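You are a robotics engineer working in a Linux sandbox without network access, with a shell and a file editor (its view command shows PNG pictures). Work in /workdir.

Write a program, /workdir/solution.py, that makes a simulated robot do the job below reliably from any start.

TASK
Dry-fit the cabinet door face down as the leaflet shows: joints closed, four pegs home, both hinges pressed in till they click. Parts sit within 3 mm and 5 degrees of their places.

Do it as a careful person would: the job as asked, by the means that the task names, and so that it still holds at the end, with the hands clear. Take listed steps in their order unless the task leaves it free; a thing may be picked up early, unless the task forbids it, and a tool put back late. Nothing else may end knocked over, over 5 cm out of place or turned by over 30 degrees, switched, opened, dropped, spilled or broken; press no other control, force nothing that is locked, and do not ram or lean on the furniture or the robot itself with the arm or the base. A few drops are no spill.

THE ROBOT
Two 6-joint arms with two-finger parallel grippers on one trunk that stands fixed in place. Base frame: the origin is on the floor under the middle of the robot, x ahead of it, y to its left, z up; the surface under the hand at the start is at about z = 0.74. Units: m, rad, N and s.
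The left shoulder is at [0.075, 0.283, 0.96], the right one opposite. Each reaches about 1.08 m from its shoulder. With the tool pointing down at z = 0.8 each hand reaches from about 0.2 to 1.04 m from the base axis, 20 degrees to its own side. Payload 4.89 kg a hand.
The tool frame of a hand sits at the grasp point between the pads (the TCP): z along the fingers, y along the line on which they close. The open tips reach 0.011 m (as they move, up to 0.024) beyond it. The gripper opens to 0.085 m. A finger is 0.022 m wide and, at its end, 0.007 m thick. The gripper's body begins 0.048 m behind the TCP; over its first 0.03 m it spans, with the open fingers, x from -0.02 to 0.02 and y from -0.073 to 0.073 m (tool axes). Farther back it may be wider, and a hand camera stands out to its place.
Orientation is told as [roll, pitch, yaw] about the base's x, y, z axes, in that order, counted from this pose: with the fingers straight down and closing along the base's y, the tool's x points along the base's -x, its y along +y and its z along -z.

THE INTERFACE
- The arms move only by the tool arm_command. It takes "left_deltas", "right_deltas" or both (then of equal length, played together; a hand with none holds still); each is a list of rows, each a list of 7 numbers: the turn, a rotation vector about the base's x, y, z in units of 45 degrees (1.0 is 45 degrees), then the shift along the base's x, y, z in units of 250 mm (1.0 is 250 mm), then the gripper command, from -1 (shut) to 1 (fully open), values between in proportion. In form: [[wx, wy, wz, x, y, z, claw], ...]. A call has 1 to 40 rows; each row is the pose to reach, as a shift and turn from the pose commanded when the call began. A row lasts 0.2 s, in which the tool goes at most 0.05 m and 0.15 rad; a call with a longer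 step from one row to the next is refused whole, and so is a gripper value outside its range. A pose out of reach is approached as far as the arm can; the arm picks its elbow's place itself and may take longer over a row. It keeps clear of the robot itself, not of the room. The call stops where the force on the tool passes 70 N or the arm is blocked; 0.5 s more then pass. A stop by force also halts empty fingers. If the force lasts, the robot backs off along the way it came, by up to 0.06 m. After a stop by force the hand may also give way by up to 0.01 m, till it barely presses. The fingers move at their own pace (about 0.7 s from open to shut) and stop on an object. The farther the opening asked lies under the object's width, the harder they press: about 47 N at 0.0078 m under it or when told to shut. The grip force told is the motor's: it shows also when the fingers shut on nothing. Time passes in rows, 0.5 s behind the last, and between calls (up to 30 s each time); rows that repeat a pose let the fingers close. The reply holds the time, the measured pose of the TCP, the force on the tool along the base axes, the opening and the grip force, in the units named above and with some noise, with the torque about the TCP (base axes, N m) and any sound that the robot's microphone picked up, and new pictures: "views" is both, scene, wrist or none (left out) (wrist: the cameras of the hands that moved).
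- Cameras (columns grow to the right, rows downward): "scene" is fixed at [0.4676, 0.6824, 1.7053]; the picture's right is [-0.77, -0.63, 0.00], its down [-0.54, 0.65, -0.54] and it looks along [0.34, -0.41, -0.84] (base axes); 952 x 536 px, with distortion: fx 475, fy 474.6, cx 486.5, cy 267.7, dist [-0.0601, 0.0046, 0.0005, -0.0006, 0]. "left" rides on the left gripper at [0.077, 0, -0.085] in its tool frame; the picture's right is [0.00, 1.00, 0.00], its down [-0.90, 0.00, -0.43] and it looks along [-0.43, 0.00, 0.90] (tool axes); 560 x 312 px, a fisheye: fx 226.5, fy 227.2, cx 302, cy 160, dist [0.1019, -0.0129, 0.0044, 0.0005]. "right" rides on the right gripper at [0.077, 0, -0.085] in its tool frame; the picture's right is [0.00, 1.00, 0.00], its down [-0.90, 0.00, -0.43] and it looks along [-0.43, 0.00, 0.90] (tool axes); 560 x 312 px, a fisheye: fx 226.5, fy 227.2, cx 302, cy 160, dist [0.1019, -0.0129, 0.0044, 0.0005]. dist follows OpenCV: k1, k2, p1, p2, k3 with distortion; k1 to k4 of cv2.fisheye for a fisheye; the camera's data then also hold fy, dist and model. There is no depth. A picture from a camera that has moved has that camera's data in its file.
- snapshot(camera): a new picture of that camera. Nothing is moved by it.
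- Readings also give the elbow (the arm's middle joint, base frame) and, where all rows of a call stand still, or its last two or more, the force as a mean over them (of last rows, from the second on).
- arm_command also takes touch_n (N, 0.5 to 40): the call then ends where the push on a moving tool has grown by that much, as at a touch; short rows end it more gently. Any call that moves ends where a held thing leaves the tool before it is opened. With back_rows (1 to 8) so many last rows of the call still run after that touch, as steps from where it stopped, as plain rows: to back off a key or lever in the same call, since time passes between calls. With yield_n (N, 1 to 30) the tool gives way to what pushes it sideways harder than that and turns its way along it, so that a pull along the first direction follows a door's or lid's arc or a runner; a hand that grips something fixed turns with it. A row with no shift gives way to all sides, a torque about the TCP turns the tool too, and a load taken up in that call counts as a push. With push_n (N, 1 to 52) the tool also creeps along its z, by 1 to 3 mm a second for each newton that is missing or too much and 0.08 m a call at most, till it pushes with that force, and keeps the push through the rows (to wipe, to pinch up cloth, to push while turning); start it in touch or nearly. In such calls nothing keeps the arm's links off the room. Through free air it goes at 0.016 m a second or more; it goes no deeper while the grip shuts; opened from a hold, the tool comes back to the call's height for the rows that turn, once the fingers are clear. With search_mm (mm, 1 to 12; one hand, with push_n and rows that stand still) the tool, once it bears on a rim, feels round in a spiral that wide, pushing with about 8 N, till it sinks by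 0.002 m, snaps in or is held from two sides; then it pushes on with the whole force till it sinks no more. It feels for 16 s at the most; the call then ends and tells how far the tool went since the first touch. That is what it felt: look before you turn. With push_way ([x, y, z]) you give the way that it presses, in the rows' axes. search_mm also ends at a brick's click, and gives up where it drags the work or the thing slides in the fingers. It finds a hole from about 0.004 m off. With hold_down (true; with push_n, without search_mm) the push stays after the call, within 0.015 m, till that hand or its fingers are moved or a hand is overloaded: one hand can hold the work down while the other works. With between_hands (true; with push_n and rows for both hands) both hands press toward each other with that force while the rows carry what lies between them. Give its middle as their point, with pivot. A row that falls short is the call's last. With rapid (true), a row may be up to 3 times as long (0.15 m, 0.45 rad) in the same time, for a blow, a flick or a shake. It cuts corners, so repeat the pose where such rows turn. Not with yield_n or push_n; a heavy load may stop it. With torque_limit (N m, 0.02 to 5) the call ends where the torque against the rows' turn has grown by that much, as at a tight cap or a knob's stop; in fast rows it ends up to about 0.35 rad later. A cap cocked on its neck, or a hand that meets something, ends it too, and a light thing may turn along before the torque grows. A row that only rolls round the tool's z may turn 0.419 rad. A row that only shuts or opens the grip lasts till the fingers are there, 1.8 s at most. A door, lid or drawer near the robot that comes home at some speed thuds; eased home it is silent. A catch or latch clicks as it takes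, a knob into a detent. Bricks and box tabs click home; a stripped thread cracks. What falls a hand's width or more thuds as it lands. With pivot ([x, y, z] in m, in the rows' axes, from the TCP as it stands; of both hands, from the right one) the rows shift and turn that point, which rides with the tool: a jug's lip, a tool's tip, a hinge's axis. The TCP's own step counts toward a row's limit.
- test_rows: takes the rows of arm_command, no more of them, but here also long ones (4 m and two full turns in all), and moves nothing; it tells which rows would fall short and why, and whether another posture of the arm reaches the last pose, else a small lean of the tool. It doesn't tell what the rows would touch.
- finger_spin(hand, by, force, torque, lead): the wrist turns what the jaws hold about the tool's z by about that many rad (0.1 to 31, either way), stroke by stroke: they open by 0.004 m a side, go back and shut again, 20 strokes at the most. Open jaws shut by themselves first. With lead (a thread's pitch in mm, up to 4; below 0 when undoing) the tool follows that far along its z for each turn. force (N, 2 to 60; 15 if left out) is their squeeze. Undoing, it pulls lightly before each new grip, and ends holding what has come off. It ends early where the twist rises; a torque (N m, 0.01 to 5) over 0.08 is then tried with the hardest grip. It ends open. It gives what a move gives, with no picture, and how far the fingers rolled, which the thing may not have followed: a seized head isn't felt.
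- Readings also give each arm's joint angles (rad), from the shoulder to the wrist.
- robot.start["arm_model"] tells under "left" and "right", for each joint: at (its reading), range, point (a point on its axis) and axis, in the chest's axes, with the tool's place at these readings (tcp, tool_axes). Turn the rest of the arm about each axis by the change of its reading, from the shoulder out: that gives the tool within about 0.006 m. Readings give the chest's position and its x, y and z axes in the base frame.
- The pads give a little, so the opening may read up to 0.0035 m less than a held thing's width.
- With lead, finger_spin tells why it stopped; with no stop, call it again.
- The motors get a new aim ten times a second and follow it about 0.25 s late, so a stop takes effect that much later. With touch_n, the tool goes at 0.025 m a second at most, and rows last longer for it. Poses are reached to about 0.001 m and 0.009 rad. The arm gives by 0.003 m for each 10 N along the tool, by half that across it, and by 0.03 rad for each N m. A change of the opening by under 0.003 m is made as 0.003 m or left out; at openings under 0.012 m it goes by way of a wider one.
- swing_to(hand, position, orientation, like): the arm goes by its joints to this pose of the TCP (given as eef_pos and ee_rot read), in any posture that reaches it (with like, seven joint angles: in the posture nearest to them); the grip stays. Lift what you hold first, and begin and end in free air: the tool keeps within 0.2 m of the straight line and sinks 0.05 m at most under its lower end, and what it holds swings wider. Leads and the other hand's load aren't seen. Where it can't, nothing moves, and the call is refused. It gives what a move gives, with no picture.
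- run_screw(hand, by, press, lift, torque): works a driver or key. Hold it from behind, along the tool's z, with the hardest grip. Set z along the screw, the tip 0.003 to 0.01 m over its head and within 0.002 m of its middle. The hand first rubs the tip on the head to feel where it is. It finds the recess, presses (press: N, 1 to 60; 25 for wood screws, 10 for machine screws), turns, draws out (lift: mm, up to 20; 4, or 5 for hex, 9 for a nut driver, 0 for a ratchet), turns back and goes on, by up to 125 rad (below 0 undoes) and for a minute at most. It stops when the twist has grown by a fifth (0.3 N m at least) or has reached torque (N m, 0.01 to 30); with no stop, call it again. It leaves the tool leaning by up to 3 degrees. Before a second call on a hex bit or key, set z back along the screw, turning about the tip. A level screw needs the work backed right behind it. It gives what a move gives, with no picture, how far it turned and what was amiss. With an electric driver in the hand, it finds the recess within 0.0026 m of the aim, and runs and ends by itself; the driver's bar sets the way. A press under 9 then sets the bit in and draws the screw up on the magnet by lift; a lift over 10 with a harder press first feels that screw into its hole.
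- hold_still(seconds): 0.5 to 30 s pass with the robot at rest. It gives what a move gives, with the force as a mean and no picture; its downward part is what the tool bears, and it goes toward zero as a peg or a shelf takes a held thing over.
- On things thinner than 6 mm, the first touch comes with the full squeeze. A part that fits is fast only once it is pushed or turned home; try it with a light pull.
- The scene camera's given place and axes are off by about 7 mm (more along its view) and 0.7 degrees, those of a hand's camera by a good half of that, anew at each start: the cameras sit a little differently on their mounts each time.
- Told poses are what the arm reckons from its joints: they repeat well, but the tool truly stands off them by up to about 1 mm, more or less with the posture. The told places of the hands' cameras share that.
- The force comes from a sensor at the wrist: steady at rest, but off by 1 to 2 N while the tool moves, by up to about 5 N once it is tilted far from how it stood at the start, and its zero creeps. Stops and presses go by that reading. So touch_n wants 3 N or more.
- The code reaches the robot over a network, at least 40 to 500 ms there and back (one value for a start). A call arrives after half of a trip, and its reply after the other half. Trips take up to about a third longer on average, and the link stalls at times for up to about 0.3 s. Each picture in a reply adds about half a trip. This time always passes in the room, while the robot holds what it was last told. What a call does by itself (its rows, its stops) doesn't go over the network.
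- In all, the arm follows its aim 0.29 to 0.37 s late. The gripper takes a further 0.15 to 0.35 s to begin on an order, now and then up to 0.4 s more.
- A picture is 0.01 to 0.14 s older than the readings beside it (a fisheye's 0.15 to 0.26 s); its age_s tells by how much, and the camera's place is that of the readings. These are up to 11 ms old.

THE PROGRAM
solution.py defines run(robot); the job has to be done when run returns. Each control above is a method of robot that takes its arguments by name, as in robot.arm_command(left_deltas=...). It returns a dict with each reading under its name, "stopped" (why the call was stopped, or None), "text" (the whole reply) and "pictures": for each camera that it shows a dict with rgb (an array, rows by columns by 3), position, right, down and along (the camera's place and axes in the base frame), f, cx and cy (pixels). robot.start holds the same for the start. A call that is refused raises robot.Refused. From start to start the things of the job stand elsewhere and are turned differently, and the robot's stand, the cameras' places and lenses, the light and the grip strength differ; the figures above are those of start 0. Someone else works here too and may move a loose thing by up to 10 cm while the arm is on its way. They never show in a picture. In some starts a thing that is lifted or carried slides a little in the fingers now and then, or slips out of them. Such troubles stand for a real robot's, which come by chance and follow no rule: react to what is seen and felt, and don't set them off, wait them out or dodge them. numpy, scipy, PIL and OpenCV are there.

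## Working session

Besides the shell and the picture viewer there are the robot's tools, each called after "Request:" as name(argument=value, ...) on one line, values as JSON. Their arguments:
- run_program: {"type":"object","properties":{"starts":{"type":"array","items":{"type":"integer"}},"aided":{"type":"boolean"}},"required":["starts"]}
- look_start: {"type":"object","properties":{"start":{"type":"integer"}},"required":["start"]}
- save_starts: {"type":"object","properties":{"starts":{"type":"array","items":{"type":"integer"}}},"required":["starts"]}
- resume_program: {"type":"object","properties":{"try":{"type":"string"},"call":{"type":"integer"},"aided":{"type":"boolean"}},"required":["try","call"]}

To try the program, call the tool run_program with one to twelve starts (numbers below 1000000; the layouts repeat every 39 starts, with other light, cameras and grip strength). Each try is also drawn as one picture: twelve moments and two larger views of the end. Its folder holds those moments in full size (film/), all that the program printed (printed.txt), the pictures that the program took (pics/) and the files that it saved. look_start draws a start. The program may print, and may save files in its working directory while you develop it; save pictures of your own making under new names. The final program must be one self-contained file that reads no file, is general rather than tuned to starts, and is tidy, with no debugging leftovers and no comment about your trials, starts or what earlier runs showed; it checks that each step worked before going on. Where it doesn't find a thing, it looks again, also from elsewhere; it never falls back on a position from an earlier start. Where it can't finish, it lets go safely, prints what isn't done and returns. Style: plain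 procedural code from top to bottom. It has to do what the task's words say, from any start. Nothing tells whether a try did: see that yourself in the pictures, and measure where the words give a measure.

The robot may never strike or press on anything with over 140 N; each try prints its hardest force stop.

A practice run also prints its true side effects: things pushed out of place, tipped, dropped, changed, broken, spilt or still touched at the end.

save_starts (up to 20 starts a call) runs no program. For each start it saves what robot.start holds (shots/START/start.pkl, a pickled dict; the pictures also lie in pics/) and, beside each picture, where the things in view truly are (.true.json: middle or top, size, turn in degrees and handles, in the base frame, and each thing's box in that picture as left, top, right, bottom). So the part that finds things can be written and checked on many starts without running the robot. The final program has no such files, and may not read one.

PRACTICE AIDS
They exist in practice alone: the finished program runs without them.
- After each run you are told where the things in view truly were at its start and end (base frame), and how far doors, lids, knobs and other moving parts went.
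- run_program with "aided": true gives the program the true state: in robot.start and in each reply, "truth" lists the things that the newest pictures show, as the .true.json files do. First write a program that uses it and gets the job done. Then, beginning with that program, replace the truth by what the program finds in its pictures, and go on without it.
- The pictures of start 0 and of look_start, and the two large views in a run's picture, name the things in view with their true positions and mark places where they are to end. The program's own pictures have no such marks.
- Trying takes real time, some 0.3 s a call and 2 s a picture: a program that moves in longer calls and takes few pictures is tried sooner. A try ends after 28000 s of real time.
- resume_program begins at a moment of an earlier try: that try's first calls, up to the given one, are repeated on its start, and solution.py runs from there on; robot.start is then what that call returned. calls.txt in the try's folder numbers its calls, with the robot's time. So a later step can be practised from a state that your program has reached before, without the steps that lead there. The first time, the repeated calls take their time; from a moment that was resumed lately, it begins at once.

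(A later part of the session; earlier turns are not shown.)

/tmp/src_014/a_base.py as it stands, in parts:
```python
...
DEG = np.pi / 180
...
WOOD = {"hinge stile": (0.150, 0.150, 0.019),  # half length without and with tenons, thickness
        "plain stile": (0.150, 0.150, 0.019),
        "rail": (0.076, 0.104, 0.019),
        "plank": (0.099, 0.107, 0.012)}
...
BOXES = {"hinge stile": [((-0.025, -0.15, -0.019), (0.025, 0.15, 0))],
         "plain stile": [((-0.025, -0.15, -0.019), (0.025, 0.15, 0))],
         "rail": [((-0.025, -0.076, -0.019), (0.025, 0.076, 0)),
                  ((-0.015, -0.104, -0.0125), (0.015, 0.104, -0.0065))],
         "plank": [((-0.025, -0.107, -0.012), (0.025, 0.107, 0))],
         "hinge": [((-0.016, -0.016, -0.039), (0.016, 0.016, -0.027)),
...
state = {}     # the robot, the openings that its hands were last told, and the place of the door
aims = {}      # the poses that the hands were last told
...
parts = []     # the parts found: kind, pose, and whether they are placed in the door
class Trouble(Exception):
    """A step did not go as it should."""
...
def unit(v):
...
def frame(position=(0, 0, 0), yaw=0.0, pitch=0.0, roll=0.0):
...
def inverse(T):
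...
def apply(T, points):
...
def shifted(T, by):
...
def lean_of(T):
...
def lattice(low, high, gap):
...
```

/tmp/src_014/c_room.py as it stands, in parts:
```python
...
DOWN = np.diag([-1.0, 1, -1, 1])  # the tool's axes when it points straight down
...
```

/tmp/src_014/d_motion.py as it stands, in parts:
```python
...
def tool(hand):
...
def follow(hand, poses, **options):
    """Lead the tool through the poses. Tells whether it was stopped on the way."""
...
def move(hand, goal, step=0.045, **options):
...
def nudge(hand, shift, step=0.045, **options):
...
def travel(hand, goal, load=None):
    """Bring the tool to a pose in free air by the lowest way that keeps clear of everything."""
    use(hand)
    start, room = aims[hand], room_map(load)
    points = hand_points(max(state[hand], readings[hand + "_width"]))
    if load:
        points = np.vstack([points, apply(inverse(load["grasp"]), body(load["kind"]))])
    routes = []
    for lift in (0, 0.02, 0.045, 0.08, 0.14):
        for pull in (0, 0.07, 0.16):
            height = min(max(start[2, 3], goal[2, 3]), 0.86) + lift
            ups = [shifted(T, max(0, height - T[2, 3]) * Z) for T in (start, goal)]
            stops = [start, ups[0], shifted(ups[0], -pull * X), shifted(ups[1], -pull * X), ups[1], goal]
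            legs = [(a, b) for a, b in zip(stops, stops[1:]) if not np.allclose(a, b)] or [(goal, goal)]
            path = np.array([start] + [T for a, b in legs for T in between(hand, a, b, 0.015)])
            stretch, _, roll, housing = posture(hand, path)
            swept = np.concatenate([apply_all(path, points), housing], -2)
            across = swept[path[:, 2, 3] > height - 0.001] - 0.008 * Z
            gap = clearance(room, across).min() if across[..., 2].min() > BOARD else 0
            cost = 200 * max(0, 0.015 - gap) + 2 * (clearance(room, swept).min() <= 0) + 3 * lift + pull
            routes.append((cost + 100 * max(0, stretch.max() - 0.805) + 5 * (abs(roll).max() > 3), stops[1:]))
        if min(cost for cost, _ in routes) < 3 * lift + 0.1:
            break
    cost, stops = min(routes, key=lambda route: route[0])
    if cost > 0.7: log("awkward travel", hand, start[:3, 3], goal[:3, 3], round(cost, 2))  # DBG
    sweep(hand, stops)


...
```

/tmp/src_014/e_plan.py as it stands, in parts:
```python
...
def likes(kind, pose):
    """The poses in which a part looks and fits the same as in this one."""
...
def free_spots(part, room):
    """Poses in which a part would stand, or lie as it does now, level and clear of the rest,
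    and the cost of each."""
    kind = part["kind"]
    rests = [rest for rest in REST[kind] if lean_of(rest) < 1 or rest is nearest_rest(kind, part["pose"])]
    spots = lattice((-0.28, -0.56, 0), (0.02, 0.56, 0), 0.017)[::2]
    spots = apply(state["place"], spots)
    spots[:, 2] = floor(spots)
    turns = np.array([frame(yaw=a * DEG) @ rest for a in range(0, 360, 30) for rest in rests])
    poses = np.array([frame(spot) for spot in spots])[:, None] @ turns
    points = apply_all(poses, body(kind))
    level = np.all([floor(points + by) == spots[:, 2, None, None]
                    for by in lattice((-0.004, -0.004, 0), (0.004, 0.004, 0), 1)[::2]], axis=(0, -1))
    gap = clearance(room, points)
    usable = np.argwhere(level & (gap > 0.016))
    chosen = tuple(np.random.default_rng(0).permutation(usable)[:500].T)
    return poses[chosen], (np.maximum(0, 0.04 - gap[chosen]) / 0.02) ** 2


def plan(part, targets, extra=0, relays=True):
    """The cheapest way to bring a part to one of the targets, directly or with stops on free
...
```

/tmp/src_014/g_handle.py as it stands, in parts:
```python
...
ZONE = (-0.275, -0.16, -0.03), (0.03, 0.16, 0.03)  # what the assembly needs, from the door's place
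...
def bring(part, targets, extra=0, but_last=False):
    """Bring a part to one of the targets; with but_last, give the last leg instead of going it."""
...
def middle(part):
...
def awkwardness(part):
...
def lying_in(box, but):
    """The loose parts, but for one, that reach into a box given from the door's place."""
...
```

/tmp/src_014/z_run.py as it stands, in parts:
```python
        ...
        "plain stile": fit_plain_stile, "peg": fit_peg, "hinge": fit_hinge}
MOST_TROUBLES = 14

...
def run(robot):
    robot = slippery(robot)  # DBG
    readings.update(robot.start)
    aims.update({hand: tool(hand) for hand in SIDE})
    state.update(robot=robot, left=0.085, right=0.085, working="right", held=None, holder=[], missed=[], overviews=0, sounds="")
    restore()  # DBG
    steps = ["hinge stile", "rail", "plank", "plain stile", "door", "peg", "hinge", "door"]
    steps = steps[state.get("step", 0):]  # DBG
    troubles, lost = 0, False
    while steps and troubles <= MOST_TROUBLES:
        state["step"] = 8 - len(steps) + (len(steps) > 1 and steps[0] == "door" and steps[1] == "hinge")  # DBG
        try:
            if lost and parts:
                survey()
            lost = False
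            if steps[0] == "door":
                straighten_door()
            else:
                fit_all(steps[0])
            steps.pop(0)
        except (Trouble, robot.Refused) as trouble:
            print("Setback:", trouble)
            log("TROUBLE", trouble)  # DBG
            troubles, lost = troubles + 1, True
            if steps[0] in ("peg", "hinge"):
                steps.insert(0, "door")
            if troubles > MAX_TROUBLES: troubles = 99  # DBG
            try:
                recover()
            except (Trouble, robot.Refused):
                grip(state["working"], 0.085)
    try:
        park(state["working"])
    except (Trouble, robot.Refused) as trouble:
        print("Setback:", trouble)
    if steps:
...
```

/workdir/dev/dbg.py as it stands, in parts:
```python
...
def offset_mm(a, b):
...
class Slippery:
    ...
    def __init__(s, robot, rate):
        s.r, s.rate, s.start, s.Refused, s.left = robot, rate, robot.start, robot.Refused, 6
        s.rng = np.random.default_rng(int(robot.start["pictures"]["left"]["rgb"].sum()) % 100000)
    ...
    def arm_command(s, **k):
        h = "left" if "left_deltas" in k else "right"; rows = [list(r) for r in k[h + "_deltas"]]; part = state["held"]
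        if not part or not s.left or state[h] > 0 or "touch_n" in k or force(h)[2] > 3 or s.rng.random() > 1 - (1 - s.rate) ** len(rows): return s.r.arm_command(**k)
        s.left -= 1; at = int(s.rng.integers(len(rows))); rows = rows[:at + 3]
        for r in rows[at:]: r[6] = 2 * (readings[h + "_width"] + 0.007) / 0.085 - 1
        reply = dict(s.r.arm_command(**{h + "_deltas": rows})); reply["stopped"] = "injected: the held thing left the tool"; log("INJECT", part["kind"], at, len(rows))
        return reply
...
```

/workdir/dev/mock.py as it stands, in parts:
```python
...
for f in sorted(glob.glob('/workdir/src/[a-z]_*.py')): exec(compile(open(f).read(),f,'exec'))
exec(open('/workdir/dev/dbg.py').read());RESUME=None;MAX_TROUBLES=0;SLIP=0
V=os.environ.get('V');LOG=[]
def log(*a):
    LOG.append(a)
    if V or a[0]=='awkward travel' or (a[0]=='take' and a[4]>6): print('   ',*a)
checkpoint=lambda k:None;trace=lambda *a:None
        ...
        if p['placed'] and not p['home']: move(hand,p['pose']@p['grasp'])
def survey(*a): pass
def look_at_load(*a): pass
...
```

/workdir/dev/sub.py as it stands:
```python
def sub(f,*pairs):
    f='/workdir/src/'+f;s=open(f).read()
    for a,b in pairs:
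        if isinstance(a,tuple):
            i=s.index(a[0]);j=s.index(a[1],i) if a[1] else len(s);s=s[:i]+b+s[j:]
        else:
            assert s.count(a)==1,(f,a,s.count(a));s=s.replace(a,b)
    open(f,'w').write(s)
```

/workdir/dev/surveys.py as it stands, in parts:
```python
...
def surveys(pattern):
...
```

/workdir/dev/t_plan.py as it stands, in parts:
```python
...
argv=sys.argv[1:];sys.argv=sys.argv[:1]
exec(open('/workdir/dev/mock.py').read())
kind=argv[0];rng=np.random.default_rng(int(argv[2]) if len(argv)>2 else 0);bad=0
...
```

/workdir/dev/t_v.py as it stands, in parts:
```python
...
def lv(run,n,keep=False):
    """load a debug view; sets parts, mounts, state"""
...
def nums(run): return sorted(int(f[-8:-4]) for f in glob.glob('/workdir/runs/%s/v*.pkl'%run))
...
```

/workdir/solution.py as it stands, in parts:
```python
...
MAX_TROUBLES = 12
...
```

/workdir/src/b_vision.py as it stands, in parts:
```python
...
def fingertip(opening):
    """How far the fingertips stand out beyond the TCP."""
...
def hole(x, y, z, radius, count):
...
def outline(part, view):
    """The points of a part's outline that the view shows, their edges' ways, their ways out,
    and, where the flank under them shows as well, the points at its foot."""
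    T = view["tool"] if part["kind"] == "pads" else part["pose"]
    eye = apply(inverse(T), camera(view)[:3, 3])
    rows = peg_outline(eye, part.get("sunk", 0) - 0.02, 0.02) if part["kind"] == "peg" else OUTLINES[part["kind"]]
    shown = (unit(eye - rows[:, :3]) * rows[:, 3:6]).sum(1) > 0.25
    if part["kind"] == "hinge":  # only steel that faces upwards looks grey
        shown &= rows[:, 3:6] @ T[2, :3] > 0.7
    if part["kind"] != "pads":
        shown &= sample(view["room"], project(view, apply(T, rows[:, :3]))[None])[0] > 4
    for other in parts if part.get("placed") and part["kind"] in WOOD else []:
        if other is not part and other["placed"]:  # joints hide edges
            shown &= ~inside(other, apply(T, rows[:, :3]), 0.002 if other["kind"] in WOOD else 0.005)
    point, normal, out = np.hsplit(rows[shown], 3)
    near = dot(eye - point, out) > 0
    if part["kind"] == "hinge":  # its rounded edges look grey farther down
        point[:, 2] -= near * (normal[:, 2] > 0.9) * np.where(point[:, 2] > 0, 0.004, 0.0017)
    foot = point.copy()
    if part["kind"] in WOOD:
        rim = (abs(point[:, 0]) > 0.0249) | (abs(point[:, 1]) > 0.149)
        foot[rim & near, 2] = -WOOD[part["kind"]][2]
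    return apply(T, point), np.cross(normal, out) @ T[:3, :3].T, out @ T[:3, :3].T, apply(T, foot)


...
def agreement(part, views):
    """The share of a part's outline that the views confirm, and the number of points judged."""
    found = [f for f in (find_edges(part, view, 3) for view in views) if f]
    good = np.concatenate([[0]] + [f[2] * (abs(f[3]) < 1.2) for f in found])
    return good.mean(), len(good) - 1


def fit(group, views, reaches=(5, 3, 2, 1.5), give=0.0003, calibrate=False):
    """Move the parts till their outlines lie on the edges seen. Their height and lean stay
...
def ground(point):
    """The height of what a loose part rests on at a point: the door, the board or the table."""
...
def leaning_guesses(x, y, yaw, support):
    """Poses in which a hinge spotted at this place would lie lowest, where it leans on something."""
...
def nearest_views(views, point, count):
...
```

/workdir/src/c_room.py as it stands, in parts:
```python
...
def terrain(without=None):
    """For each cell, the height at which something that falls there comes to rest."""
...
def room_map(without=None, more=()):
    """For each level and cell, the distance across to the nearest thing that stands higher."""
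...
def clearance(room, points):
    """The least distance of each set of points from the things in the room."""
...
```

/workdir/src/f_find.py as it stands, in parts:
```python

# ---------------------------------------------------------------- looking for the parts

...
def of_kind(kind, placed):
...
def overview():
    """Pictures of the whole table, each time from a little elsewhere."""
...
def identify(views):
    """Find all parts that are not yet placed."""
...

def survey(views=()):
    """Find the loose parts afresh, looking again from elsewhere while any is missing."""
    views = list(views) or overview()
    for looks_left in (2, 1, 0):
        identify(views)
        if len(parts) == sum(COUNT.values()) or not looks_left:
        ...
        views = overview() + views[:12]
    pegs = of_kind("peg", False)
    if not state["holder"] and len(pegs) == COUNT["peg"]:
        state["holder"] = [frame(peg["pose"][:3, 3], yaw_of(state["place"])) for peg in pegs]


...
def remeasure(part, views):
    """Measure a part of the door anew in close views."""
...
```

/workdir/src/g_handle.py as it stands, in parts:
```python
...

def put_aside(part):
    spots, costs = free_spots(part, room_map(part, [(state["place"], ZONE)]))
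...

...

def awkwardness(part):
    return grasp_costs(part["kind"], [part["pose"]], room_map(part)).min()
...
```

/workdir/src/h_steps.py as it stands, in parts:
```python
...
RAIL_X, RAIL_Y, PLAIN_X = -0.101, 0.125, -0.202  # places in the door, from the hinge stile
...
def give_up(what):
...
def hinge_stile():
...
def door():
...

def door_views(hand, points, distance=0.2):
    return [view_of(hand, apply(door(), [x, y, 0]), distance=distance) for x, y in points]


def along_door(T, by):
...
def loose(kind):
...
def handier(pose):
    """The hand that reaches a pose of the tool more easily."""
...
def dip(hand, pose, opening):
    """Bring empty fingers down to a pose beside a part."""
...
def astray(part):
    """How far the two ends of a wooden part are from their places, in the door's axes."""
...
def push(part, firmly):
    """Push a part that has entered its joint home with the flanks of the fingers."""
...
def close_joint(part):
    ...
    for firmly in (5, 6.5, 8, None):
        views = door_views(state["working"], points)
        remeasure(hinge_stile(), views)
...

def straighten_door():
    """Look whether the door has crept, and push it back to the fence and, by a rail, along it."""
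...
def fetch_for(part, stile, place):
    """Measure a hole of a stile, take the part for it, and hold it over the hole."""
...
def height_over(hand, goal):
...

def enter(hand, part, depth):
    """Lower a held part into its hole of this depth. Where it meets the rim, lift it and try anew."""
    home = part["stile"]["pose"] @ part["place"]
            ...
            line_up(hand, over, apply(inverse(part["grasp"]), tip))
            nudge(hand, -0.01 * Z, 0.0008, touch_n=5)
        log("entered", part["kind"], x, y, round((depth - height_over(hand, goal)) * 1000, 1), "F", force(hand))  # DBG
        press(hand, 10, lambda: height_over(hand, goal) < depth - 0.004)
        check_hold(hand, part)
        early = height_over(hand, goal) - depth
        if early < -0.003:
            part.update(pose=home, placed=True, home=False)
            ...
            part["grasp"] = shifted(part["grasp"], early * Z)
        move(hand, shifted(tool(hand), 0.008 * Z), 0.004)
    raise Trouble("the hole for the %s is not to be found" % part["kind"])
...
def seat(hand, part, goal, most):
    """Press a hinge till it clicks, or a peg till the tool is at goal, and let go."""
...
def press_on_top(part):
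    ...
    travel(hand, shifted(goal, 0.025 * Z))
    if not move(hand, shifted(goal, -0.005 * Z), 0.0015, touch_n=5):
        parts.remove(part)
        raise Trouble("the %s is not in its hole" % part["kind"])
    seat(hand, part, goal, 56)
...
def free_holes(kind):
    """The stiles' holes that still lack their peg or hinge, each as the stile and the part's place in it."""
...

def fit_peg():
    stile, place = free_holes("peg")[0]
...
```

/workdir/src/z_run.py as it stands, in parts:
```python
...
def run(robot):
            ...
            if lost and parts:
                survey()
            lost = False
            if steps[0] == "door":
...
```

View /tmp/a.png

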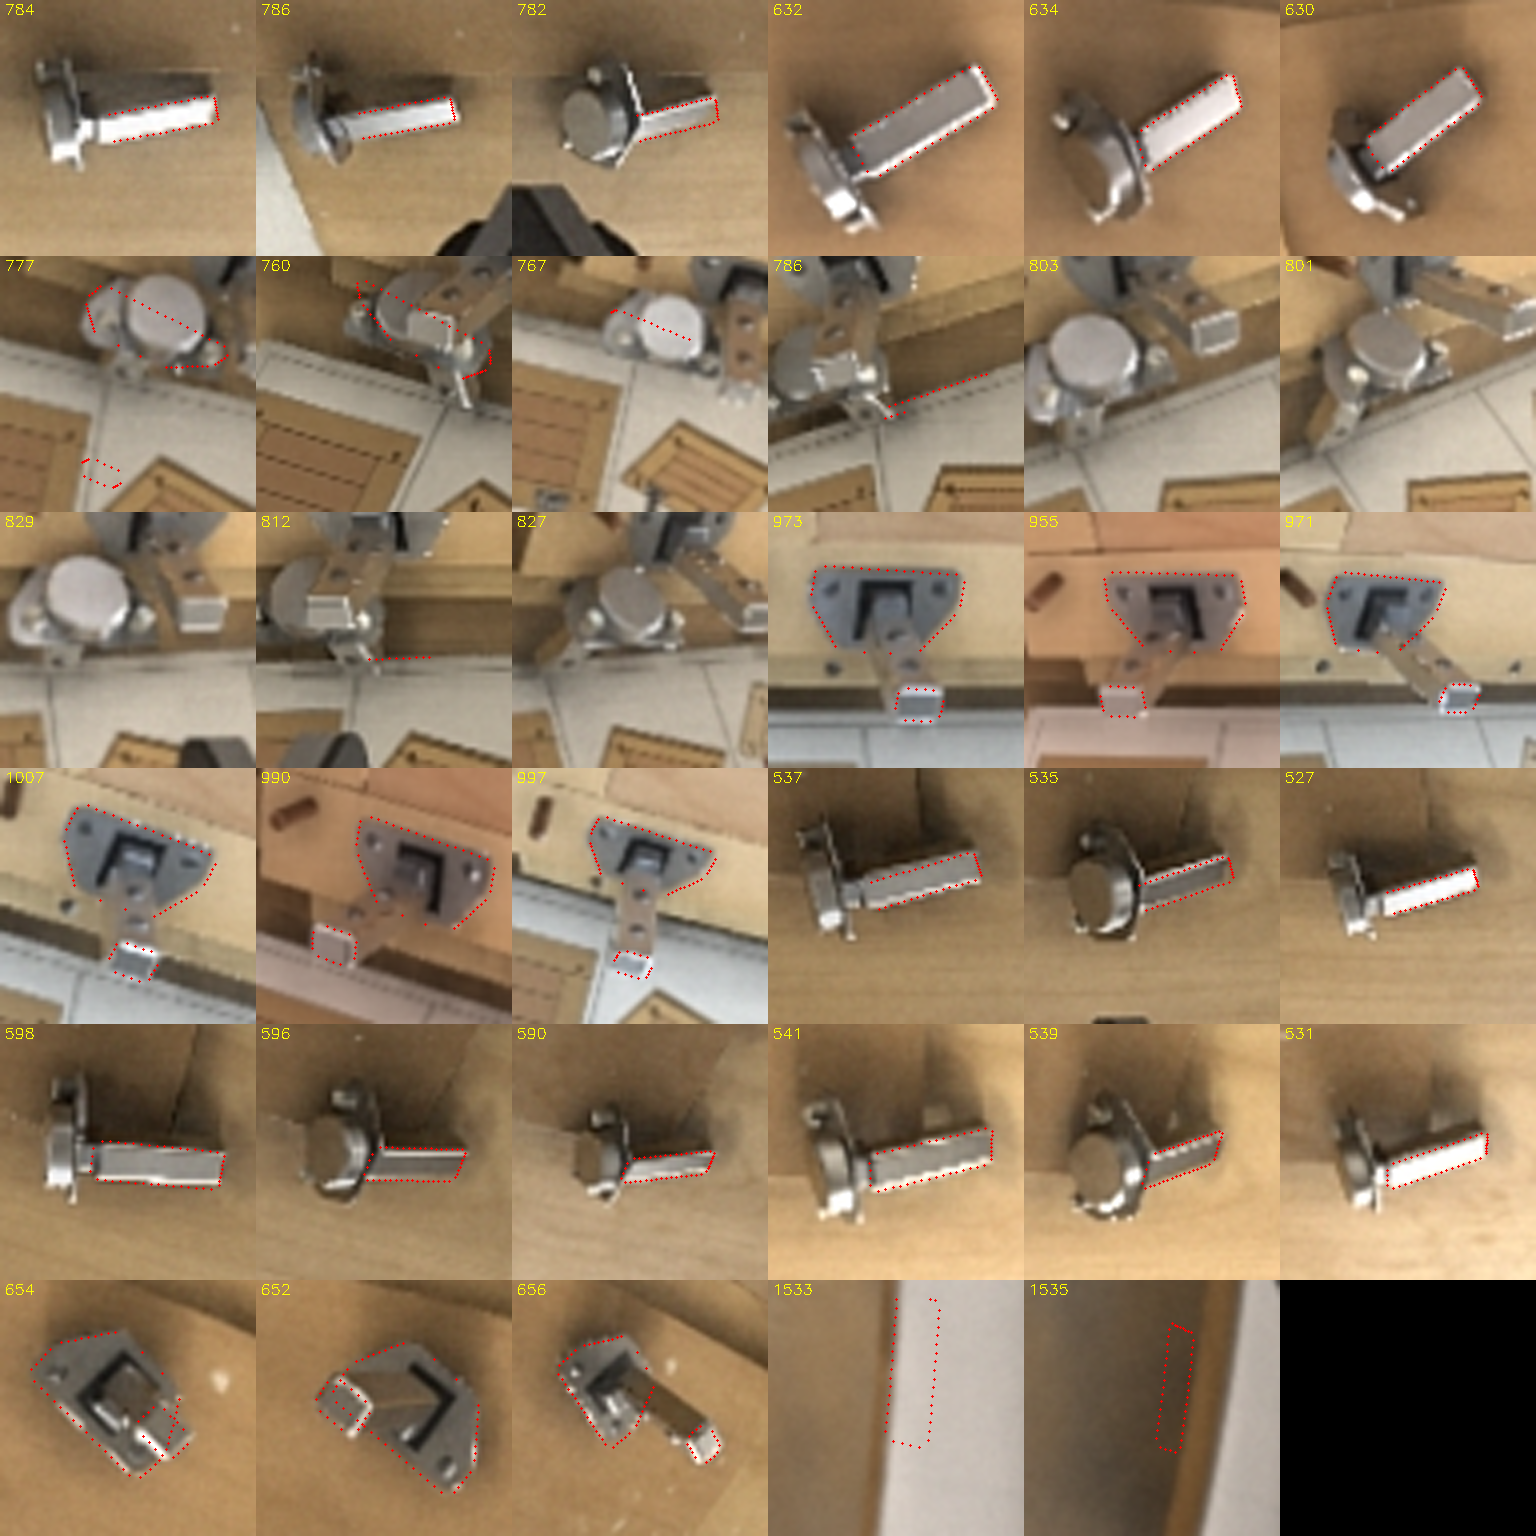

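```bash
cd /workdir; cat > /tmp/e1.py <<'E'
exec(open('/workdir/dev/sub.py').read())
sub('b_vision.py',
('shown &= rows[:, 3:6] @ T[2, :3] > 0.7','shown &= rows[:, 3:6] @ T[2, :3] > 0.62'),
('''    good = np.concatenate([[0]] + [f[2] * (abs(f[3]) < 1.2) for f in found])
    return good.mean(), len(good) - 1''','''    good = np.concatenate([[]] + [f[2] * (abs(f[3]) < 1.2) for f in found])
    return good.sum() / max(len(good) + 1, 12 * len(views), 1), len(good)'''))
sub('d_motion.py',
('''        for pull in (0, 0.07, 0.16):
''','''        for lane in (np.inf, -0.06, -0.13, -0.2) + (() if load else (-0.28,)):  # loads stay over the table
'''),
('''            stops = [start, ups[0], shifted(ups[0], -pull * X), shifted(ups[1], -pull * X), ups[1], goal]
''','''            pulls = [max(0, T[0, 3] - state["place"][0, 3] - lane) for T in ups]
            stops = [start, ups[0], *(shifted(T, -by * X) for T, by in zip(ups, pulls)), ups[1], goal]
'''),
('+ 3 * lift + pull\n','+ 3 * lift + np.mean(pulls)\n'))
sub('e_plan.py',
('''    spots = apply(state["place"], spots)
''','''    brink = np.maximum(0, np.maximum(-0.19 - spots[:, 0], abs(spots[:, 1]) - 0.46))  # small parts might roll off
    spots = apply(state["place"], spots)
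'''),
('''    return poses[chosen], (np.maximum(0, 0.04 - gap[chosen]) / 0.02) ** 2
''','''    costs = (np.maximum(0, 0.04 - gap) / 0.02) ** 2 + (kind not in WOOD) * (brink[:, None] / 0.05) ** 2
    return poses[chosen], costs[chosen]
'''))
sub('g_handle.py',
(('def put_aside(','def awkwardness('),'''def put_aside(part, box=ZONE):
    spots, costs = free_spots(part, room_map(part, [(state["place"], ZONE), (state["place"], box)]))
    if not len(spots):
        raise Trouble("there is no room to put the %s aside" % part["kind"])
    bring(part, spots, costs)


def clear(box, but):
    """Put aside what lies in a box, the part that is easiest to get at first."""
    for _ in lying_in(box, but):
        if lying_in(box, but):
            put_aside(min(lying_in(box, but), key=awkwardness), box)


'''))
sub('f_find.py',
('''def survey(views=()):
    """Find the loose parts afresh, looking again from elsewhere while any is missing."""
    views = list(views) or overview()
    for looks_left''','''def move_door(by):
    for part in parts:
        if part["placed"]:
            part["pose"] = by @ part["pose"]


def follow_door(views):
    """Where the door has been dragged from where it was, find it again by its hinge stile."""
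    near, fits = nearest_views(views, door()[:3, 3], 4), []
    if agreement(hinge_stile(), near)[0] < 0.55:
        for by in [0 * X, *lattice((-0.06, -0.06), (0, 0.06), 0.021) @ np.eye(2, 3)]:
            stile = {"kind": "hinge stile", "placed": False, "pose": shifted(door(), by)}
            fit([stile], near, (10, 6, 3, 1.5), give=1e-5)
            fits.append((agreement(stile, near)[0], stile["pose"]))
        share, pose = max(fits, key=lambda found: found[0])
        log("follow door", round(share, 2), offset_mm(door(), pose))  # DBG
        if share > 0.55:
            move_door(pose @ inverse(door()))


def survey(views):
    """Find the loose parts afresh, looking again from elsewhere while any is missing."""
    follow_door(views)
    for looks_left'''),
('''    pegs = of_kind("peg", False)
    if not state''','''    for peg in of_kind("peg", False):
        for stile, place in free_holes("peg"):
            if np.linalg.norm((stile["pose"] @ place - peg["pose"])[:3, 3]) < 0.004:  # it has fallen into a hole
                peg.update(placed=True, home=False, stile=stile, place=place)
    pegs = of_kind("peg", False)
    if not state'''))
sub('z_run.py',('                survey()\n','                survey(overview())\n'))
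sub('h_steps.py',
('''def door_views(hand, points, distance=0.2):
''','''def door_views(hand, points, distance=0.2):
    """Pictures of points of the door; with no hand given, by the one that gets over them better."""
    hand = hand or handier(door() @ frame([*np.mean(points, axis=0), 0.1]) @ DOWN)
'''),
('''        views = door_views(state["working"], points)''','''        views = door_views(None, points)'''),
(('def straighten_door(','# ------'),'''def push_along_fence(along):
    """Push the door back by the rail that stands out, given how far its two stiles are off."""
    off = max(along, key=abs)
    side = np.sign(off)
    x = RAIL_X + np.clip(30 * side * (along[0] - along[1]), -0.06, 0.06)
    clear(((x - 0.03, side * 0.18 + off - 0.03, -0.03), (x + 0.03, side * 0.18 + off + 0.03, 0.03)), None)
    goal = state["place"] @ frame([x, side * 0.1618, fingertip(0) - 0.011]) @ DOWN
    hand = handier(goal)
    dip(hand, along_door(goal, [0, off + side * 0.006, 0]), 0)
    move(hand, goal, 0.0008, touch_n=8)
    back = along_door(aims[hand], [0, side * 0.005, 0])
    follow(hand, [back, back, shifted(back, 0.025 * Z), shifted(back, 0.05 * Z)])


def straighten_door():
    """Look whether the door has crept, and push it back to the fence and, by a rail, along it."""
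    stiles = [hinge_stile()] + of_kind("plain stile", True)
    for tries_left in (6, 5, 4, 3, 2, 1, 0):
        views = door_views(None, [(-0.04, -0.07), (-0.17, 0), (-0.04, 0.07)])
        for stile in stiles:
            remeasure(stile, views)
        offs = np.array([astray(stile) for stile in stiles])
        along, gap = offs[..., 1].mean(1), -offs[..., 0].min()
        log("door off", (offs[..., :2].T * 1000).round(1).tolist())  # DBG
        if gap < 0.001 and abs(along).max() < 0.0016 or not tries_left:
            break
        if gap < 0.004 and abs(along).max() >= 0.0016:
            push_along_fence(along)
            move_door(frame(-along.mean() * state["place"][:3, 1]))
            for stile in stiles:
                stile["pose"] = along_door(stile["pose"], [0, -astray(stile)[:, 1].mean(), 0])
        else:
            clear(((-0.27 - gap, -0.08, -0.03), (-0.2, 0.08, 0.03)), None)
            before = stiles[1]["pose"]
            push(stiles[1], 8 - tries_left / 2)
            after, stiles[1]["pose"] = stiles[1]["pose"], before
            move_door(after @ inverse(before))
    if abs(offs).max() > 0.0025:
        give_up("the door is not back in its place")


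'''),
('def enter(hand, part, depth):\n    """Lower a held part into its hole of this depth. Where it meets the rim, lift it and try anew."""',
 'def enter(hand, part, depth, least):\n    """Lower a held part into its hole of this depth, by least at least. Where it meets the rim,\n    lift it and try anew."""'),
('nudge(hand, -0.01 * Z, 0.0008, touch_n=5)','nudge(hand, -(least + 0.007) * Z, 0.0008, touch_n=5)'),
('height_over(hand, goal) < depth - 0.004)','height_over(hand, goal) < depth - least - 0.001)'),
('if early < -0.003:','if early < -least:'),
('move(hand, shifted(tool(hand), 0.008 * Z), 0.004)','move(hand, shifted(tool(hand), (0.008 - min(early, 0)) * Z), 0.004)'),
('''    if not move(hand, shifted(goal, -0.005 * Z), 0.0015, touch_n=5):
        parts.remove(part)
''','''    if not move(hand, shifted(goal, -0.005 * Z), 0.0015, touch_n=5) or height_over(hand, goal) > 0.013:
        part["placed"] = False
        state["missed"].append((part["kind"], part["pose"][:3, 3]))
'''),
(('def fit_peg():',None),'''def fill_hole(kind, depth, least, most):
    """Fit a peg or a hinge into the next free hole. What lies at that hole is taken first."""
    stile, place = free_holes(kind)[0]
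    at = apply(inverse(state["place"]) @ stile["pose"], place[:3, 3])
    box = at - [0.03, 0.03, 0.06], at + [0.03, 0.03, 0.06]
    targets = likes(kind, stile["pose"] @ place)
    part = min(loose(kind), key=lambda part: (len(lying_in(box, part)), plan(part, targets)["cost"]))
    clear(box, part)
    hand = fetch_for(part, stile, place)
    state["sounds"] = ""
    seat(hand, part, enter(hand, part, depth, least), most)


def fit_peg():
    fill_hole("peg", 0.016, 0.007, 13)


def fit_hinge():
    fill_hole("hinge", 0.012, 0.003, 56)
'''))
E
python3 /tmp/e1.py; sed -i 's/^def survey(\*a): pass/def survey(*a): pass\ndef overview(): pass/' dev/mock.py; cat dev/t_plan.py; export OMP_NUM_THREADS=1 OPENBLAS_NUM_THREADS=1
python3 - <<'E'
s=open('/workdir/dev/mock.py').read()
s=s.replace("if V or a[0]=='awkward travel' or (a[0]=='take' and a[4]>6)","if V or a[0]=='awkward travel' or (a[0]=='take' and (a[4]>9 or (a[1][:3]=='peg' and not a[-1])))")
open('/workdir/dev/mock.py','w').write(s)
E
(timeout 550 python3 dev/mock.py 7 20 24 28 0 1 2 > /tmp/o0 2>&1 & timeout 550 python3 dev/mock.py 30 25 26 34 4 3 10 > /tmp/o1 2>&1; wait); cat /tmp/o0 /tmp/o1 | cut -c1-200
```

```text
import sys
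argv=sys.argv[1:];sys.argv=sys.argv[:1]
exec(open('/workdir/dev/mock.py').read())
kind=argv[0];rng=np.random.default_rng(int(argv[2]) if len(argv)>2 else 0);bad=0
for it in range(int(argv[1])):
    s=int(rng.integers(39));parts.clear();state.clear();load(s);P=state['place']
    parts[:]=parts[:1]+[dict(kind=k,pose=P@T,place=T,placed=True,home=True) for k,T in [('rail',frame([RAIL_X,y,0],np.sign(y)*np.pi/2)) for y in(-RAIL_Y,RAIL_Y)]+[('plank',frame([-.05*i,0,0])) for i in (1,2,3)]+[('plain stile',frame([PLAIN_X,0,0],np.pi))]]
    holes=[(-.013,-.125),(-.013,.125),(-.189,.125),(-.189,-.125)];k=4 if kind=='hinge' else int(rng.integers(4))
    parts+=[dict(kind='peg',pose=P@frame([*h,.004]),placed=True) for h in holes[:k]]+[dict(kind='peg',pose=P@frame([0,-.32+.04*i,.001]),placed=False) for i in range(3-k)]
    while True:
        at=apply(P,[rng.uniform(-.27,.03),rng.uniform(-.15,.45) if kind=='hinge' else rng.uniform(-.4,.25),0]);r=int(rng.choice([0,1,2,2,3,4])) if kind=='hinge' else 0
        T=frame([*at[:2],ground(at)],rng.uniform(0,7))@REST[kind][r];q=apply(T,body(kind))
        if len({ground(p) for p in q})==1 and clearance(room_map(),q+.003*Z)>0: break
    part=dict(kind=kind,pose=T,placed=False);parts.append(part)
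    target=P@(frame([.0025,.07,.027]) if kind=='hinge' else frame([*holes[k],.004]));legs=[]
    for _ in range(5):
        leg=plan(part,likes(kind,target));legs.append('%.1f'%leg['cost'])
        if not np.isfinite(leg['cost']) or leg['last']: break
        part['pose']=leg['to']
    ok=leg['last'] and np.isfinite(leg['cost']);bad+=not ok
    if not ok or len(legs)>2 or V: print('OK ' if ok else 'BAD',s,'rest',r,(inverse(P)@T)[:3,3].round(3),'x %.2f'%P[0,3],'arm',T[:2,2].round(1),legs,flush=True)
print('bad',bad)
    take hinge [0.963 0.422 0.756] yaw -98.3 lean 107.0 left cost 12.8 tool [0.96  0.429 0.778] [  9.  -3. -98.] -> [0.695 0.482 0.782] [ 20.   0. -30.] False
7 takes 17 maxcost 12.8 calls 341 rows 2500 pics 98 cpu 62
    take hinge [0.964 0.58  0.756] yaw -103.5 lean 108.0 left cost 15.6 tool [0.962 0.587 0.78 ] [   9.   -4. -103.] -> [0.711 0.549 0.784] [ 20.   0. -30.] False
20 takes 18 maxcost 15.6 calls 341 rows 2471 pics 101 cpu 66
    take hinge [0.943 0.608 0.757] yaw -91.2 lean 112.0 left cost 12.9 tool [0.939 0.616 0.779] [ 10.  -8. -90.] -> [0.711 0.549 0.782] [ 20.   0. -30.] False
24 takes 16 maxcost 12.9 calls 325 rows 2400 pics 95 cpu 59
    take hinge [0.942 0.566 0.757] yaw -103.2 lean 112.0 left cost 12.9 tool [0.939 0.575 0.779] [  10.   -8. -102.] -> [0.695 0.482 0.782] [ 20.   0. -30.] False
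28 takes 17 maxcost 12.9 calls 337 rows 2469 pics 96 cpu 61
0 takes 16 maxcost 5.5 calls 320 rows 2307 pics 96 cpu 59
1 takes 17 maxcost 5.4 calls 342 rows 2529 pics 98 cpu 63
2 takes 16 maxcost 5.8 calls 330 rows 2410 pics 95 cpu 63
    take hinge [0.933 0.66  0.757] yaw -91.2 lean 112.0 left cost 13.0 tool [0.929 0.668 0.779] [ 10.  -8. -90.] -> [0.698 0.544 0.782] [20.  0.  0.] False
30 takes 17 maxcost 13.0 calls 338 rows 2439 pics 96 cpu 62
    take peg [ 0.9   -0.24   0.769] yaw -0.0 lean 0.0 right cost 2.9 tool [ 0.9   -0.24   0.798] [0. 0. 0.] -> [ 0.72  -0.124  0.798] [ 0.  0. 90.] False
    take hinge [0.934 0.395 0.761] yaw 92.7 lean 104.0 left cost 10.0 tool [0.934 0.39  0.784] [ 1. -0. 93.] -> [0.718 0.46  0.784] [-10.   0. -30.] False
25 takes 19 maxcost 10.0 calls 360 rows 2689 pics 104 cpu 67
    take peg [ 0.9   -0.24   0.769] yaw -0.0 lean 0.0 right cost 3.2 tool [ 0.9   -0.24   0.798] [0. 0. 0.] -> [ 0.703 -0.107  0.798] [   0.    0. -120.] False
    take hinge [0.931 0.445 0.761] yaw 96.7 lean 104.0 left cost 10.0 tool [0.932 0.44  0.784] [ 1. -0. 97.] -> [0.718 0.46  0.784] [-10.   0. -30.] False
26 takes 18 maxcost 10.0 calls 357 rows 2732 pics 101 cpu 68
    take hinge [0.945 0.418 0.761] yaw -85.7 lean 104.0 left cost 10.3 tool [0.945 0.428 0.786] [ -1. -12. -83.] -> [0.693 0.448 0.785] [ 10. -12.   0.] False
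34 takes 17 maxcost 10.3 calls 342 rows 2506 pics 97 cpu 59
4 takes 19 maxcost 5.5 calls 361 rows 2572 pics 105 cpu 72
3 takes 16 maxcost 5.4 calls 326 rows 2392 pics 95 cpu 61
    take peg [ 0.9   -0.24   0.769] yaw -0.0 lean 0.0 right cost 2.9 tool [ 0.9   -0.24   0.798] [0. 0. 0.] -> [ 0.703 -0.124  0.798] [  0.   0. -60.] False
10 takes 15 maxcost 3.6 calls 312 rows 2307 pics 92 cpu 52
```

```bash
cd /workdir; cat > /tmp/e1.py <<'E'
exec(open('/workdir/dev/sub.py').read())
sub('h_steps.py',('''    part = min(loose(kind), key=lambda part: (len(lying_in(box, part)), plan(part, targets)["cost"]))
''','''    part = min(loose(kind), key=lambda part: (len(lying_in(box, part)), plan(part, targets, relays=False)["cost"],
                                              awkwardness(part)))
'''))
s=open('/workdir/dev/t_plan.py').read()
s=s.replace("""        if len({ground(p) for p in q})==1 and clearance(room_map(),q+.003*Z)>0: break
""","""        if len({ground(p) for p in q})==1 and clearance(RM,q+.003*Z)>0: break
    if os.environ.get('WALL'):  # roll it on till it meets something
        d=unit(np.cross(T[:3,2],Z))*rng.choice([-1,1])
        for _ in range(300):
            U=shifted(T,.001*d);q=apply(U,lattice(*BOXES['peg'][0],.004))
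            if clearance(RM,q+.003*Z)<=0 or abs(ground(U[:3,3])-ground(T[:3,3]))>.001: break
            T=U
""").replace("    while True:\n        at=","    RM=room_map()\n    while True:\n        at=")
open('/workdir/dev/t_plan.py','w').write(s)
E
python3 /tmp/e1.py; export OMP_NUM_THREADS=1 OPENBLAS_NUM_THREADS=1
(WALL=1 timeout 500 python3 dev/t_plan.py peg 50 > /tmp/o0 2>&1 & timeout 500 python3 dev/t_plan.py hinge 40 > /tmp/o1 2>&1; wait); cat /tmp/o0 /tmp/o1 | cut -c1-200
```

```text
BAD 22 rest 0 [-0.084 -0.163 -0.015] x 0.90 arm [ 0.9 -0.4] ['inf']
BAD 0 rest 0 [-0.189  0.158 -0.015] x 0.90 arm [-1.   0.1] ['inf']
bad 2
OK  21 rest 0 [-0.076  0.219 -0.007] x 0.90 arm [ 0.9 -0.4] ['5.2', '3.5', '0.6']
OK  17 rest 0 [-0.112  0.036  0.012] x 0.90 arm [0.9 0.2] ['5.2', '3.6', '0.6']
OK  29 rest 4 [-0.142  0.222  0.   ] x 0.90 arm [-0.8 -0.6] ['12.2', '6.4', '0.6']
OK  23 rest 4 [-0.132  0.305  0.   ] x 0.90 arm [0.9 0.3] ['12.2', '6.5', '0.6']
OK  26 rest 0 [-0.05   0.219 -0.007] x 0.90 arm [-1.  -0.2] ['5.2', '3.6', '0.7']
OK  22 rest 4 [-0.046  0.366  0.   ] x 0.90 arm [ 0.2 -1. ] ['13.3', '6.4', '0.6']
OK  3 rest 3 [-0.249  0.371  0.   ] x 0.90 arm [0.9 0.3] ['12.3', '6.4', '0.6']
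OK  12 rest 0 [-0.005  0.324 -0.007] x 0.90 arm [0.7 0.7] ['5.3', '3.6', '0.6']
bad 0
```

```bash
cd /workdir; cat > /tmp/e1.py <<'E'
s=open('/workdir/dev/t_plan.py').read()
s=s.replace("    if os.environ.get('WALL'):","""    while os.environ.get('LEAN'):
        at=apply(P,[rng.uniform(-.17,-.03),.15+rng.uniform(-.005,.025),0] if rng.random()<.6 else [-.227-rng.uniform(-.005,.025),rng.uniform(-.1,.1),0]);g=leaning_guesses(*at[:2],rng.uniform(0,7),terrain())
        if g: T=g[rng.integers(len(g))];r=round(lean_of(T)/DEG);break
    if os.environ.get('WALL'):""")
open('/workdir/dev/t_plan.py','w').write(s)
E
python3 /tmp/e1.py; export OMP_NUM_THREADS=1 OPENBLAS_NUM_THREADS=1
(LEAN=1 timeout 500 python3 dev/t_plan.py hinge 25 1 > /tmp/o0 2>&1 & LEAN=1 timeout 500 python3 dev/t_plan.py hinge 25 2 > /tmp/o1 2>&1; wait); cat /tmp/o0 /tmp/o1 | grep -v ^OK | cut -c1-200
```

```text
bad 0
BAD 33 rest 119 [-0.236  0.031  0.011] x 0.90 arm [-0.6 -0.7] ['inf']
bad 1
```

```bash
cd /workdir; cat > /tmp/t1.py <<'E'
exec(open('/workdir/dev/t_v.py').read())
sys.path.insert(0,'/workdir/dev')
from surveys import surveys
import time
sc=[]
for run,n,ns in surveys('01[24]*'):
    if n==48 or n>1100 or '110' in run: continue
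    vs=[lv(run,k) for k in ns];a=agreement(hinge_stile(),nearest_views(vs,door()[:3,3],4))[0];sc.append(round(a,2))
    if a<0.6: t=time.time();print(run,n,round(a,2),end=' ');follow_door(vs);print(round(time.time()-t))
print(np.sort(sc))
E
python3 /tmp/t1.py
```

```text
014_start101 973 0.38 follow door 0.76 [  0.9 -33.3   0. ] 0.09deg
3
014_start101 1007 0.38 follow door 0.74 [  1.2 -33.5   0. ] 0.13deg
3
014_start101 1041 0.37 follow door 0.74 [  0.9 -33.4   0. ] 0.09deg
3
014_start106 702 0.39 follow door 0.88 [ 0.2  7.8 -0. ] 0.20deg
3
014_start106 728 0.39 follow door 0.89 [0.4 7.8 0. ] 0.20deg
3
[0.37 0.38 0.38 0.39 0.39 0.82 0.86 0.86 0.88 0.88 0.89 0.89 0.89 0.9  0.9  0.9  0.9  0.9  0.91 0.91 0.91 0.91 0.92 0.92 0.92 0.92 0.92 0.92 0.92 0.92 0.92 0.92 0.92 0.92 0.92 0.92 0.92 0.92 0.92
 0.92 0.92 0.92 0.93 0.93 0.93 0.93 0.93 0.93 0.93 0.93 0.93 0.93 0.93 0.93 0.93 0.93 0.93 0.93 0.93 0.93 0.93 0.93 0.93 0.93 0.93 0.93 0.93 0.93 0.94 0.94 0.94 0.94 0.94 0.94 0.94 0.94 0.94 0.94
 0.94 0.94 0.94 0.94 0.94 0.94 0.94 0.94 0.94 0.94 0.94 0.95 0.95 0.95 0.95 0.95 0.95 0.95 0.95 0.95 0.95 0.95 0.95 0.96 0.96 0.96 0.96 0.96 0.97 0.97 0.97 0.97 0.97 0.98]
```

```bash
cd /workdir; cat > /tmp/e1.py <<'E'
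exec(open('/workdir/dev/sub.py').read())
sub('f_find.py',('near)[0] < 0.55:\n        for by','near)[0] < 0.6:\n        for by'),
('''        if share > 0.55:
            move_door(pose @ inverse(door()))
''','''        by = pose @ inverse(door())
        for part in parts:
            if part["placed"] and share > 0.6:
                part["pose"] = by @ part["pose"]
'''),
(('def move_door(','def follow_door('),''))
sub('h_steps.py',
('''            remeasure(stile, views)
        offs = np''','''            remeasure(stile, views)
        for part in parts:
            if part["placed"] and "stile" not in part["kind"]:
                part["pose"] = part.get("stile", stiles[0])["pose"] @ part["place"]
        offs = np'''),
(('        if gap < 0.004 and abs(along)','    if abs(offs).max() > 0.0025'),'''        sideways = gap < 0.004 and abs(along).max() >= 0.0016
        if sideways:
            push_along_fence(along)
        else:
            clear(((-0.27 - gap, -0.08, -0.03), (-0.2, 0.08, 0.03)), None)
            push(stiles[1], 8 - tries_left / 2)
        for stile, off in zip(stiles, offs.mean(1)):
            stile["pose"] = state["place"] @ frame(off * (X if sideways else Y)) @ stile["place"]
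'''))
sub('z_run.py',
('MOST_TROUBLES = 14','PATIENCE = 8  # setbacks in a row without a further part being fitted'),
('    troubles, lost = 0, False\n    while steps and troubles <= MOST_TROUBLES:','    setbacks, lost = [], False  # for each setback, how many parts were home by then\n    while steps and setbacks.count(max(setbacks, default=0)) + sum(np.diff(setbacks) < 0) < PATIENCE:'),
('            troubles, lost = troubles + 1, True\n','            setbacks.append(sum(part["placed"] and part["home"] for part in parts))\n            lost = True\n'),
('            if troubles > MAX_TROUBLES: troubles = 99  # DBG\n','            if len(setbacks) > MAX_TROUBLES: setbacks += [99] * 9  # DBG\n'))
sub('z_run.py',('setbacks.count(max(setbacks, default=0)) + sum(np.diff(setbacks) < 0) < PATIENCE','setbacks.count(max(setbacks, default=0)) < PATIENCE'))
s=open('/workdir/dev/dbg.py').read()
s=s.replace('robot.Refused, 6','robot.Refused, 4').replace('if not part or not s.left','if not part or part["kind"] in WOOD or not s.left')
open('/workdir/dev/dbg.py','w').write(s)
E
python3 /tmp/e1.py; export OMP_NUM_THREADS=1 OPENBLAS_NUM_THREADS=1; cat src/z_run.py | sed -n 20,60p; timeout 300 python3 dev/mock.py 25 | cut -c1-150; cat > dev/t_ident.py <<'E'
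"""full identify on recorded surveys"""
exec(open('/workdir/dev/t_v.py').read())
import time
sys.path.insert(0,'/workdir/dev')
from surveys import surveys
log=lambda *a:R.append(a)
for run,n,ns in surveys(sys.argv[1]):
    if n!=48: continue
    k=[k for k in nums(run) if k>48][0];lv(run,k);vs=[lv(run,k,True) for k in ns];old=list(parts);state['holder']=[];state['missed']=[];state['overviews']=1;R=[];t=time.time()
    identify(vs)
    d=[min(np.linalg.norm(middle(p)-middle(q)) for q in old if q['kind']==p['kind']) for p in parts]
    print(run[-3:],len(parts),'%.1f'%(1000*max(d)),[[float(x) for x in r[2][:(4+2 if r[1]=='peg' else 3)]] for r in R if r[0]=='candidates' and r[1] in('peg','hinge')],'%.0fs'%(time.time()-t),flush=True)
E
(timeout 500 python3 dev/t_ident.py '013*' > /tmp/o0 2>&1 & timeout 500 python3 dev/t_ident.py '014*' > /tmp/o1 2>&1; wait); cat /tmp/o0 /tmp/o1
```

```text
def run(robot):
    robot = slippery(robot)  # DBG
    readings.update(robot.start)
    aims.update({hand: tool(hand) for hand in SIDE})
    state.update(robot=robot, left=0.085, right=0.085, working="right", held=None, holder=[], missed=[], overviews=0, sounds="")
    restore()  # DBG
    steps = ["hinge stile", "rail", "plank", "plain stile", "door", "peg", "hinge", "door"]
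    steps = steps[state.get("step", 0):]  # DBG
    setbacks, lost = [], False  # for each setback, how many parts were home by then
    while steps and setbacks.count(max(setbacks, default=0)) < PATIENCE:
        state["step"] = 8 - len(steps) + (len(steps) > 1 and steps[0] == "door" and steps[1] == "hinge")  # DBG
        try:
            if lost and parts:
                survey(overview())
            lost = False
            if steps[0] == "door":
                straighten_door()
            else:
                fit_all(steps[0])
            steps.pop(0)
        except (Trouble, robot.Refused) as trouble:
            print("Setback:", trouble)
            log("TROUBLE", trouble)  # DBG
            setbacks.append(sum(part["placed"] and part["home"] for part in parts))
            lost = True
            if steps[0] in ("peg", "hinge"):
                steps.insert(0, "door")
            if len(setbacks) > MAX_TROUBLES: setbacks += [99] * 9  # DBG
            try:
                recover()
            except (Trouble, robot.Refused):
                grip(state["working"], 0.085)
    try:
        park(state["working"])
    except (Trouble, robot.Refused) as trouble:
        print("Setback:", trouble)
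    if steps:
        print("Not done:", ", ".join(dict.fromkeys(steps)))
    take peg [ 0.9   -0.16   0.769] yaw -0.0 lean 0.0 right cost 3.1 tool [ 0.897 -0.16   0.8  ] [  0. -10.   0.] -> [ 0.701 -0.139  0.8  ] [  0. -10.
    take hinge [0.934 0.395 0.761] yaw 92.7 lean 104.0 left cost 10.0 tool [0.934 0.39  0.784] [ 1. -0. 93.] -> [0.718 0.46  0.784] [-10.   0. -30.] F
25 takes 19 maxcost 10.0 calls 359 rows 2662 pics 104 cpu 49
rt0 13 1.6 [[0.93, 0.89, 0.47], [0.74, 0.71, 0.7, 0.7, 0.42, 0.39]] 35s
rt1 13 0.1 [[0.95, 0.95, 0.55], [0.68, 0.68, 0.66, 0.65, 0.34, 0.33]] 33s
t10 13 2.8 [[0.96, 0.96, 0.93], [0.76, 0.71, 0.69, 0.68, 0.36, 0.31]] 30s
t11 13 1.0 [[0.99, 0.99, 0.97], [0.77, 0.75, 0.7, 0.68, 0.36, 0.34]] 34s
t12 13 0.3 [[0.96, 0.95, 0.4], [0.68, 0.67, 0.65, 0.63, 0.38, 0.31]] 36s
t16 13 0.2 [[0.98, 0.97, 0.54], [0.74, 0.7, 0.69, 0.68, 0.37, 0.31]] 36s
t17 13 0.1 [[0.99, 0.99, 0.99], [0.66, 0.63, 0.6, 0.59, 0.42, 0.35]] 33s
t18 13 0.1 [[0.97, 0.97, 0.96], [0.74, 0.72, 0.7, 0.66, 0.49, 0.48]] 35s
rt3 13 0.2 [[0.94, 0.94, 0.79], [0.75, 0.68, 0.67, 0.65, 0.43, 0.39]] 33s
rt5 13 0.2 [[0.99, 0.99, 0.94], [0.81, 0.79, 0.78, 0.78, 0.4, 0.32]] 31s
rt8 13 0.2 [[0.98, 0.91, 0.48], [0.8, 0.79, 0.74, 0.71, 0.42, 0.32]] 30s
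rt9 13 0.2 [[0.98, 0.94, 0.53], [0.7, 0.7, 0.67, 0.64, 0.3, 0.29]] 33s
100 13 0.1 [[0.97, 0.96, 0.61], [0.78, 0.76, 0.74, 0.71, 0.41, 0.41]] 34s
101 13 0.1 [[0.93, 0.88, 0.88], [0.82, 0.81, 0.79, 0.72, 0.36, 0.24]] 31s
102 13 0.1 [[0.9, 0.85, 0.48], [0.78, 0.71, 0.7, 0.67, 0.47, 0.44]] 32s
103 13 0.3 [[0.98, 0.98, 0.98], [0.75, 0.69, 0.65, 0.61, 0.4, 0.35]] 33s
104 13 0.6 [[0.98, 0.9, 0.41], [0.79, 0.77, 0.74, 0.73, 0.47, 0.44]] 37s
105 13 0.4 [[0.98, 0.98, 0.45], [0.72, 0.7, 0.69, 0.61, 0.39, 0.37]] 34s
106 13 1.2 [[0.96, 0.81, 0.4], [0.69, 0.68, 0.63, 0.62, 0.39, 0.39]] 32s
107 13 5.7 [[0.97, 0.94, 0.55], [0.76, 0.74, 0.73, 0.7, 0.39, 0.36]] 34s
108 13 0.1 [[0.94, 0.79, 0.61], [0.66, 0.66, 0.64, 0.61, 0.46, 0.44]] 34s
109 13 3.6 [[0.99, 0.98, 0.62], [0.73, 0.71, 0.71, 0.64, 0.6, 0.37]] 31s
110 13 0.2 [[0.99, 0.94, 0.61], [0.72, 0.71, 0.71, 0.7, 0.48, 0.45]] 32s
111 13 0.3 [[0.99, 0.93, 0.62], [0.77, 0.76, 0.75, 0.63, 0.37, 0.35]] 33s
```

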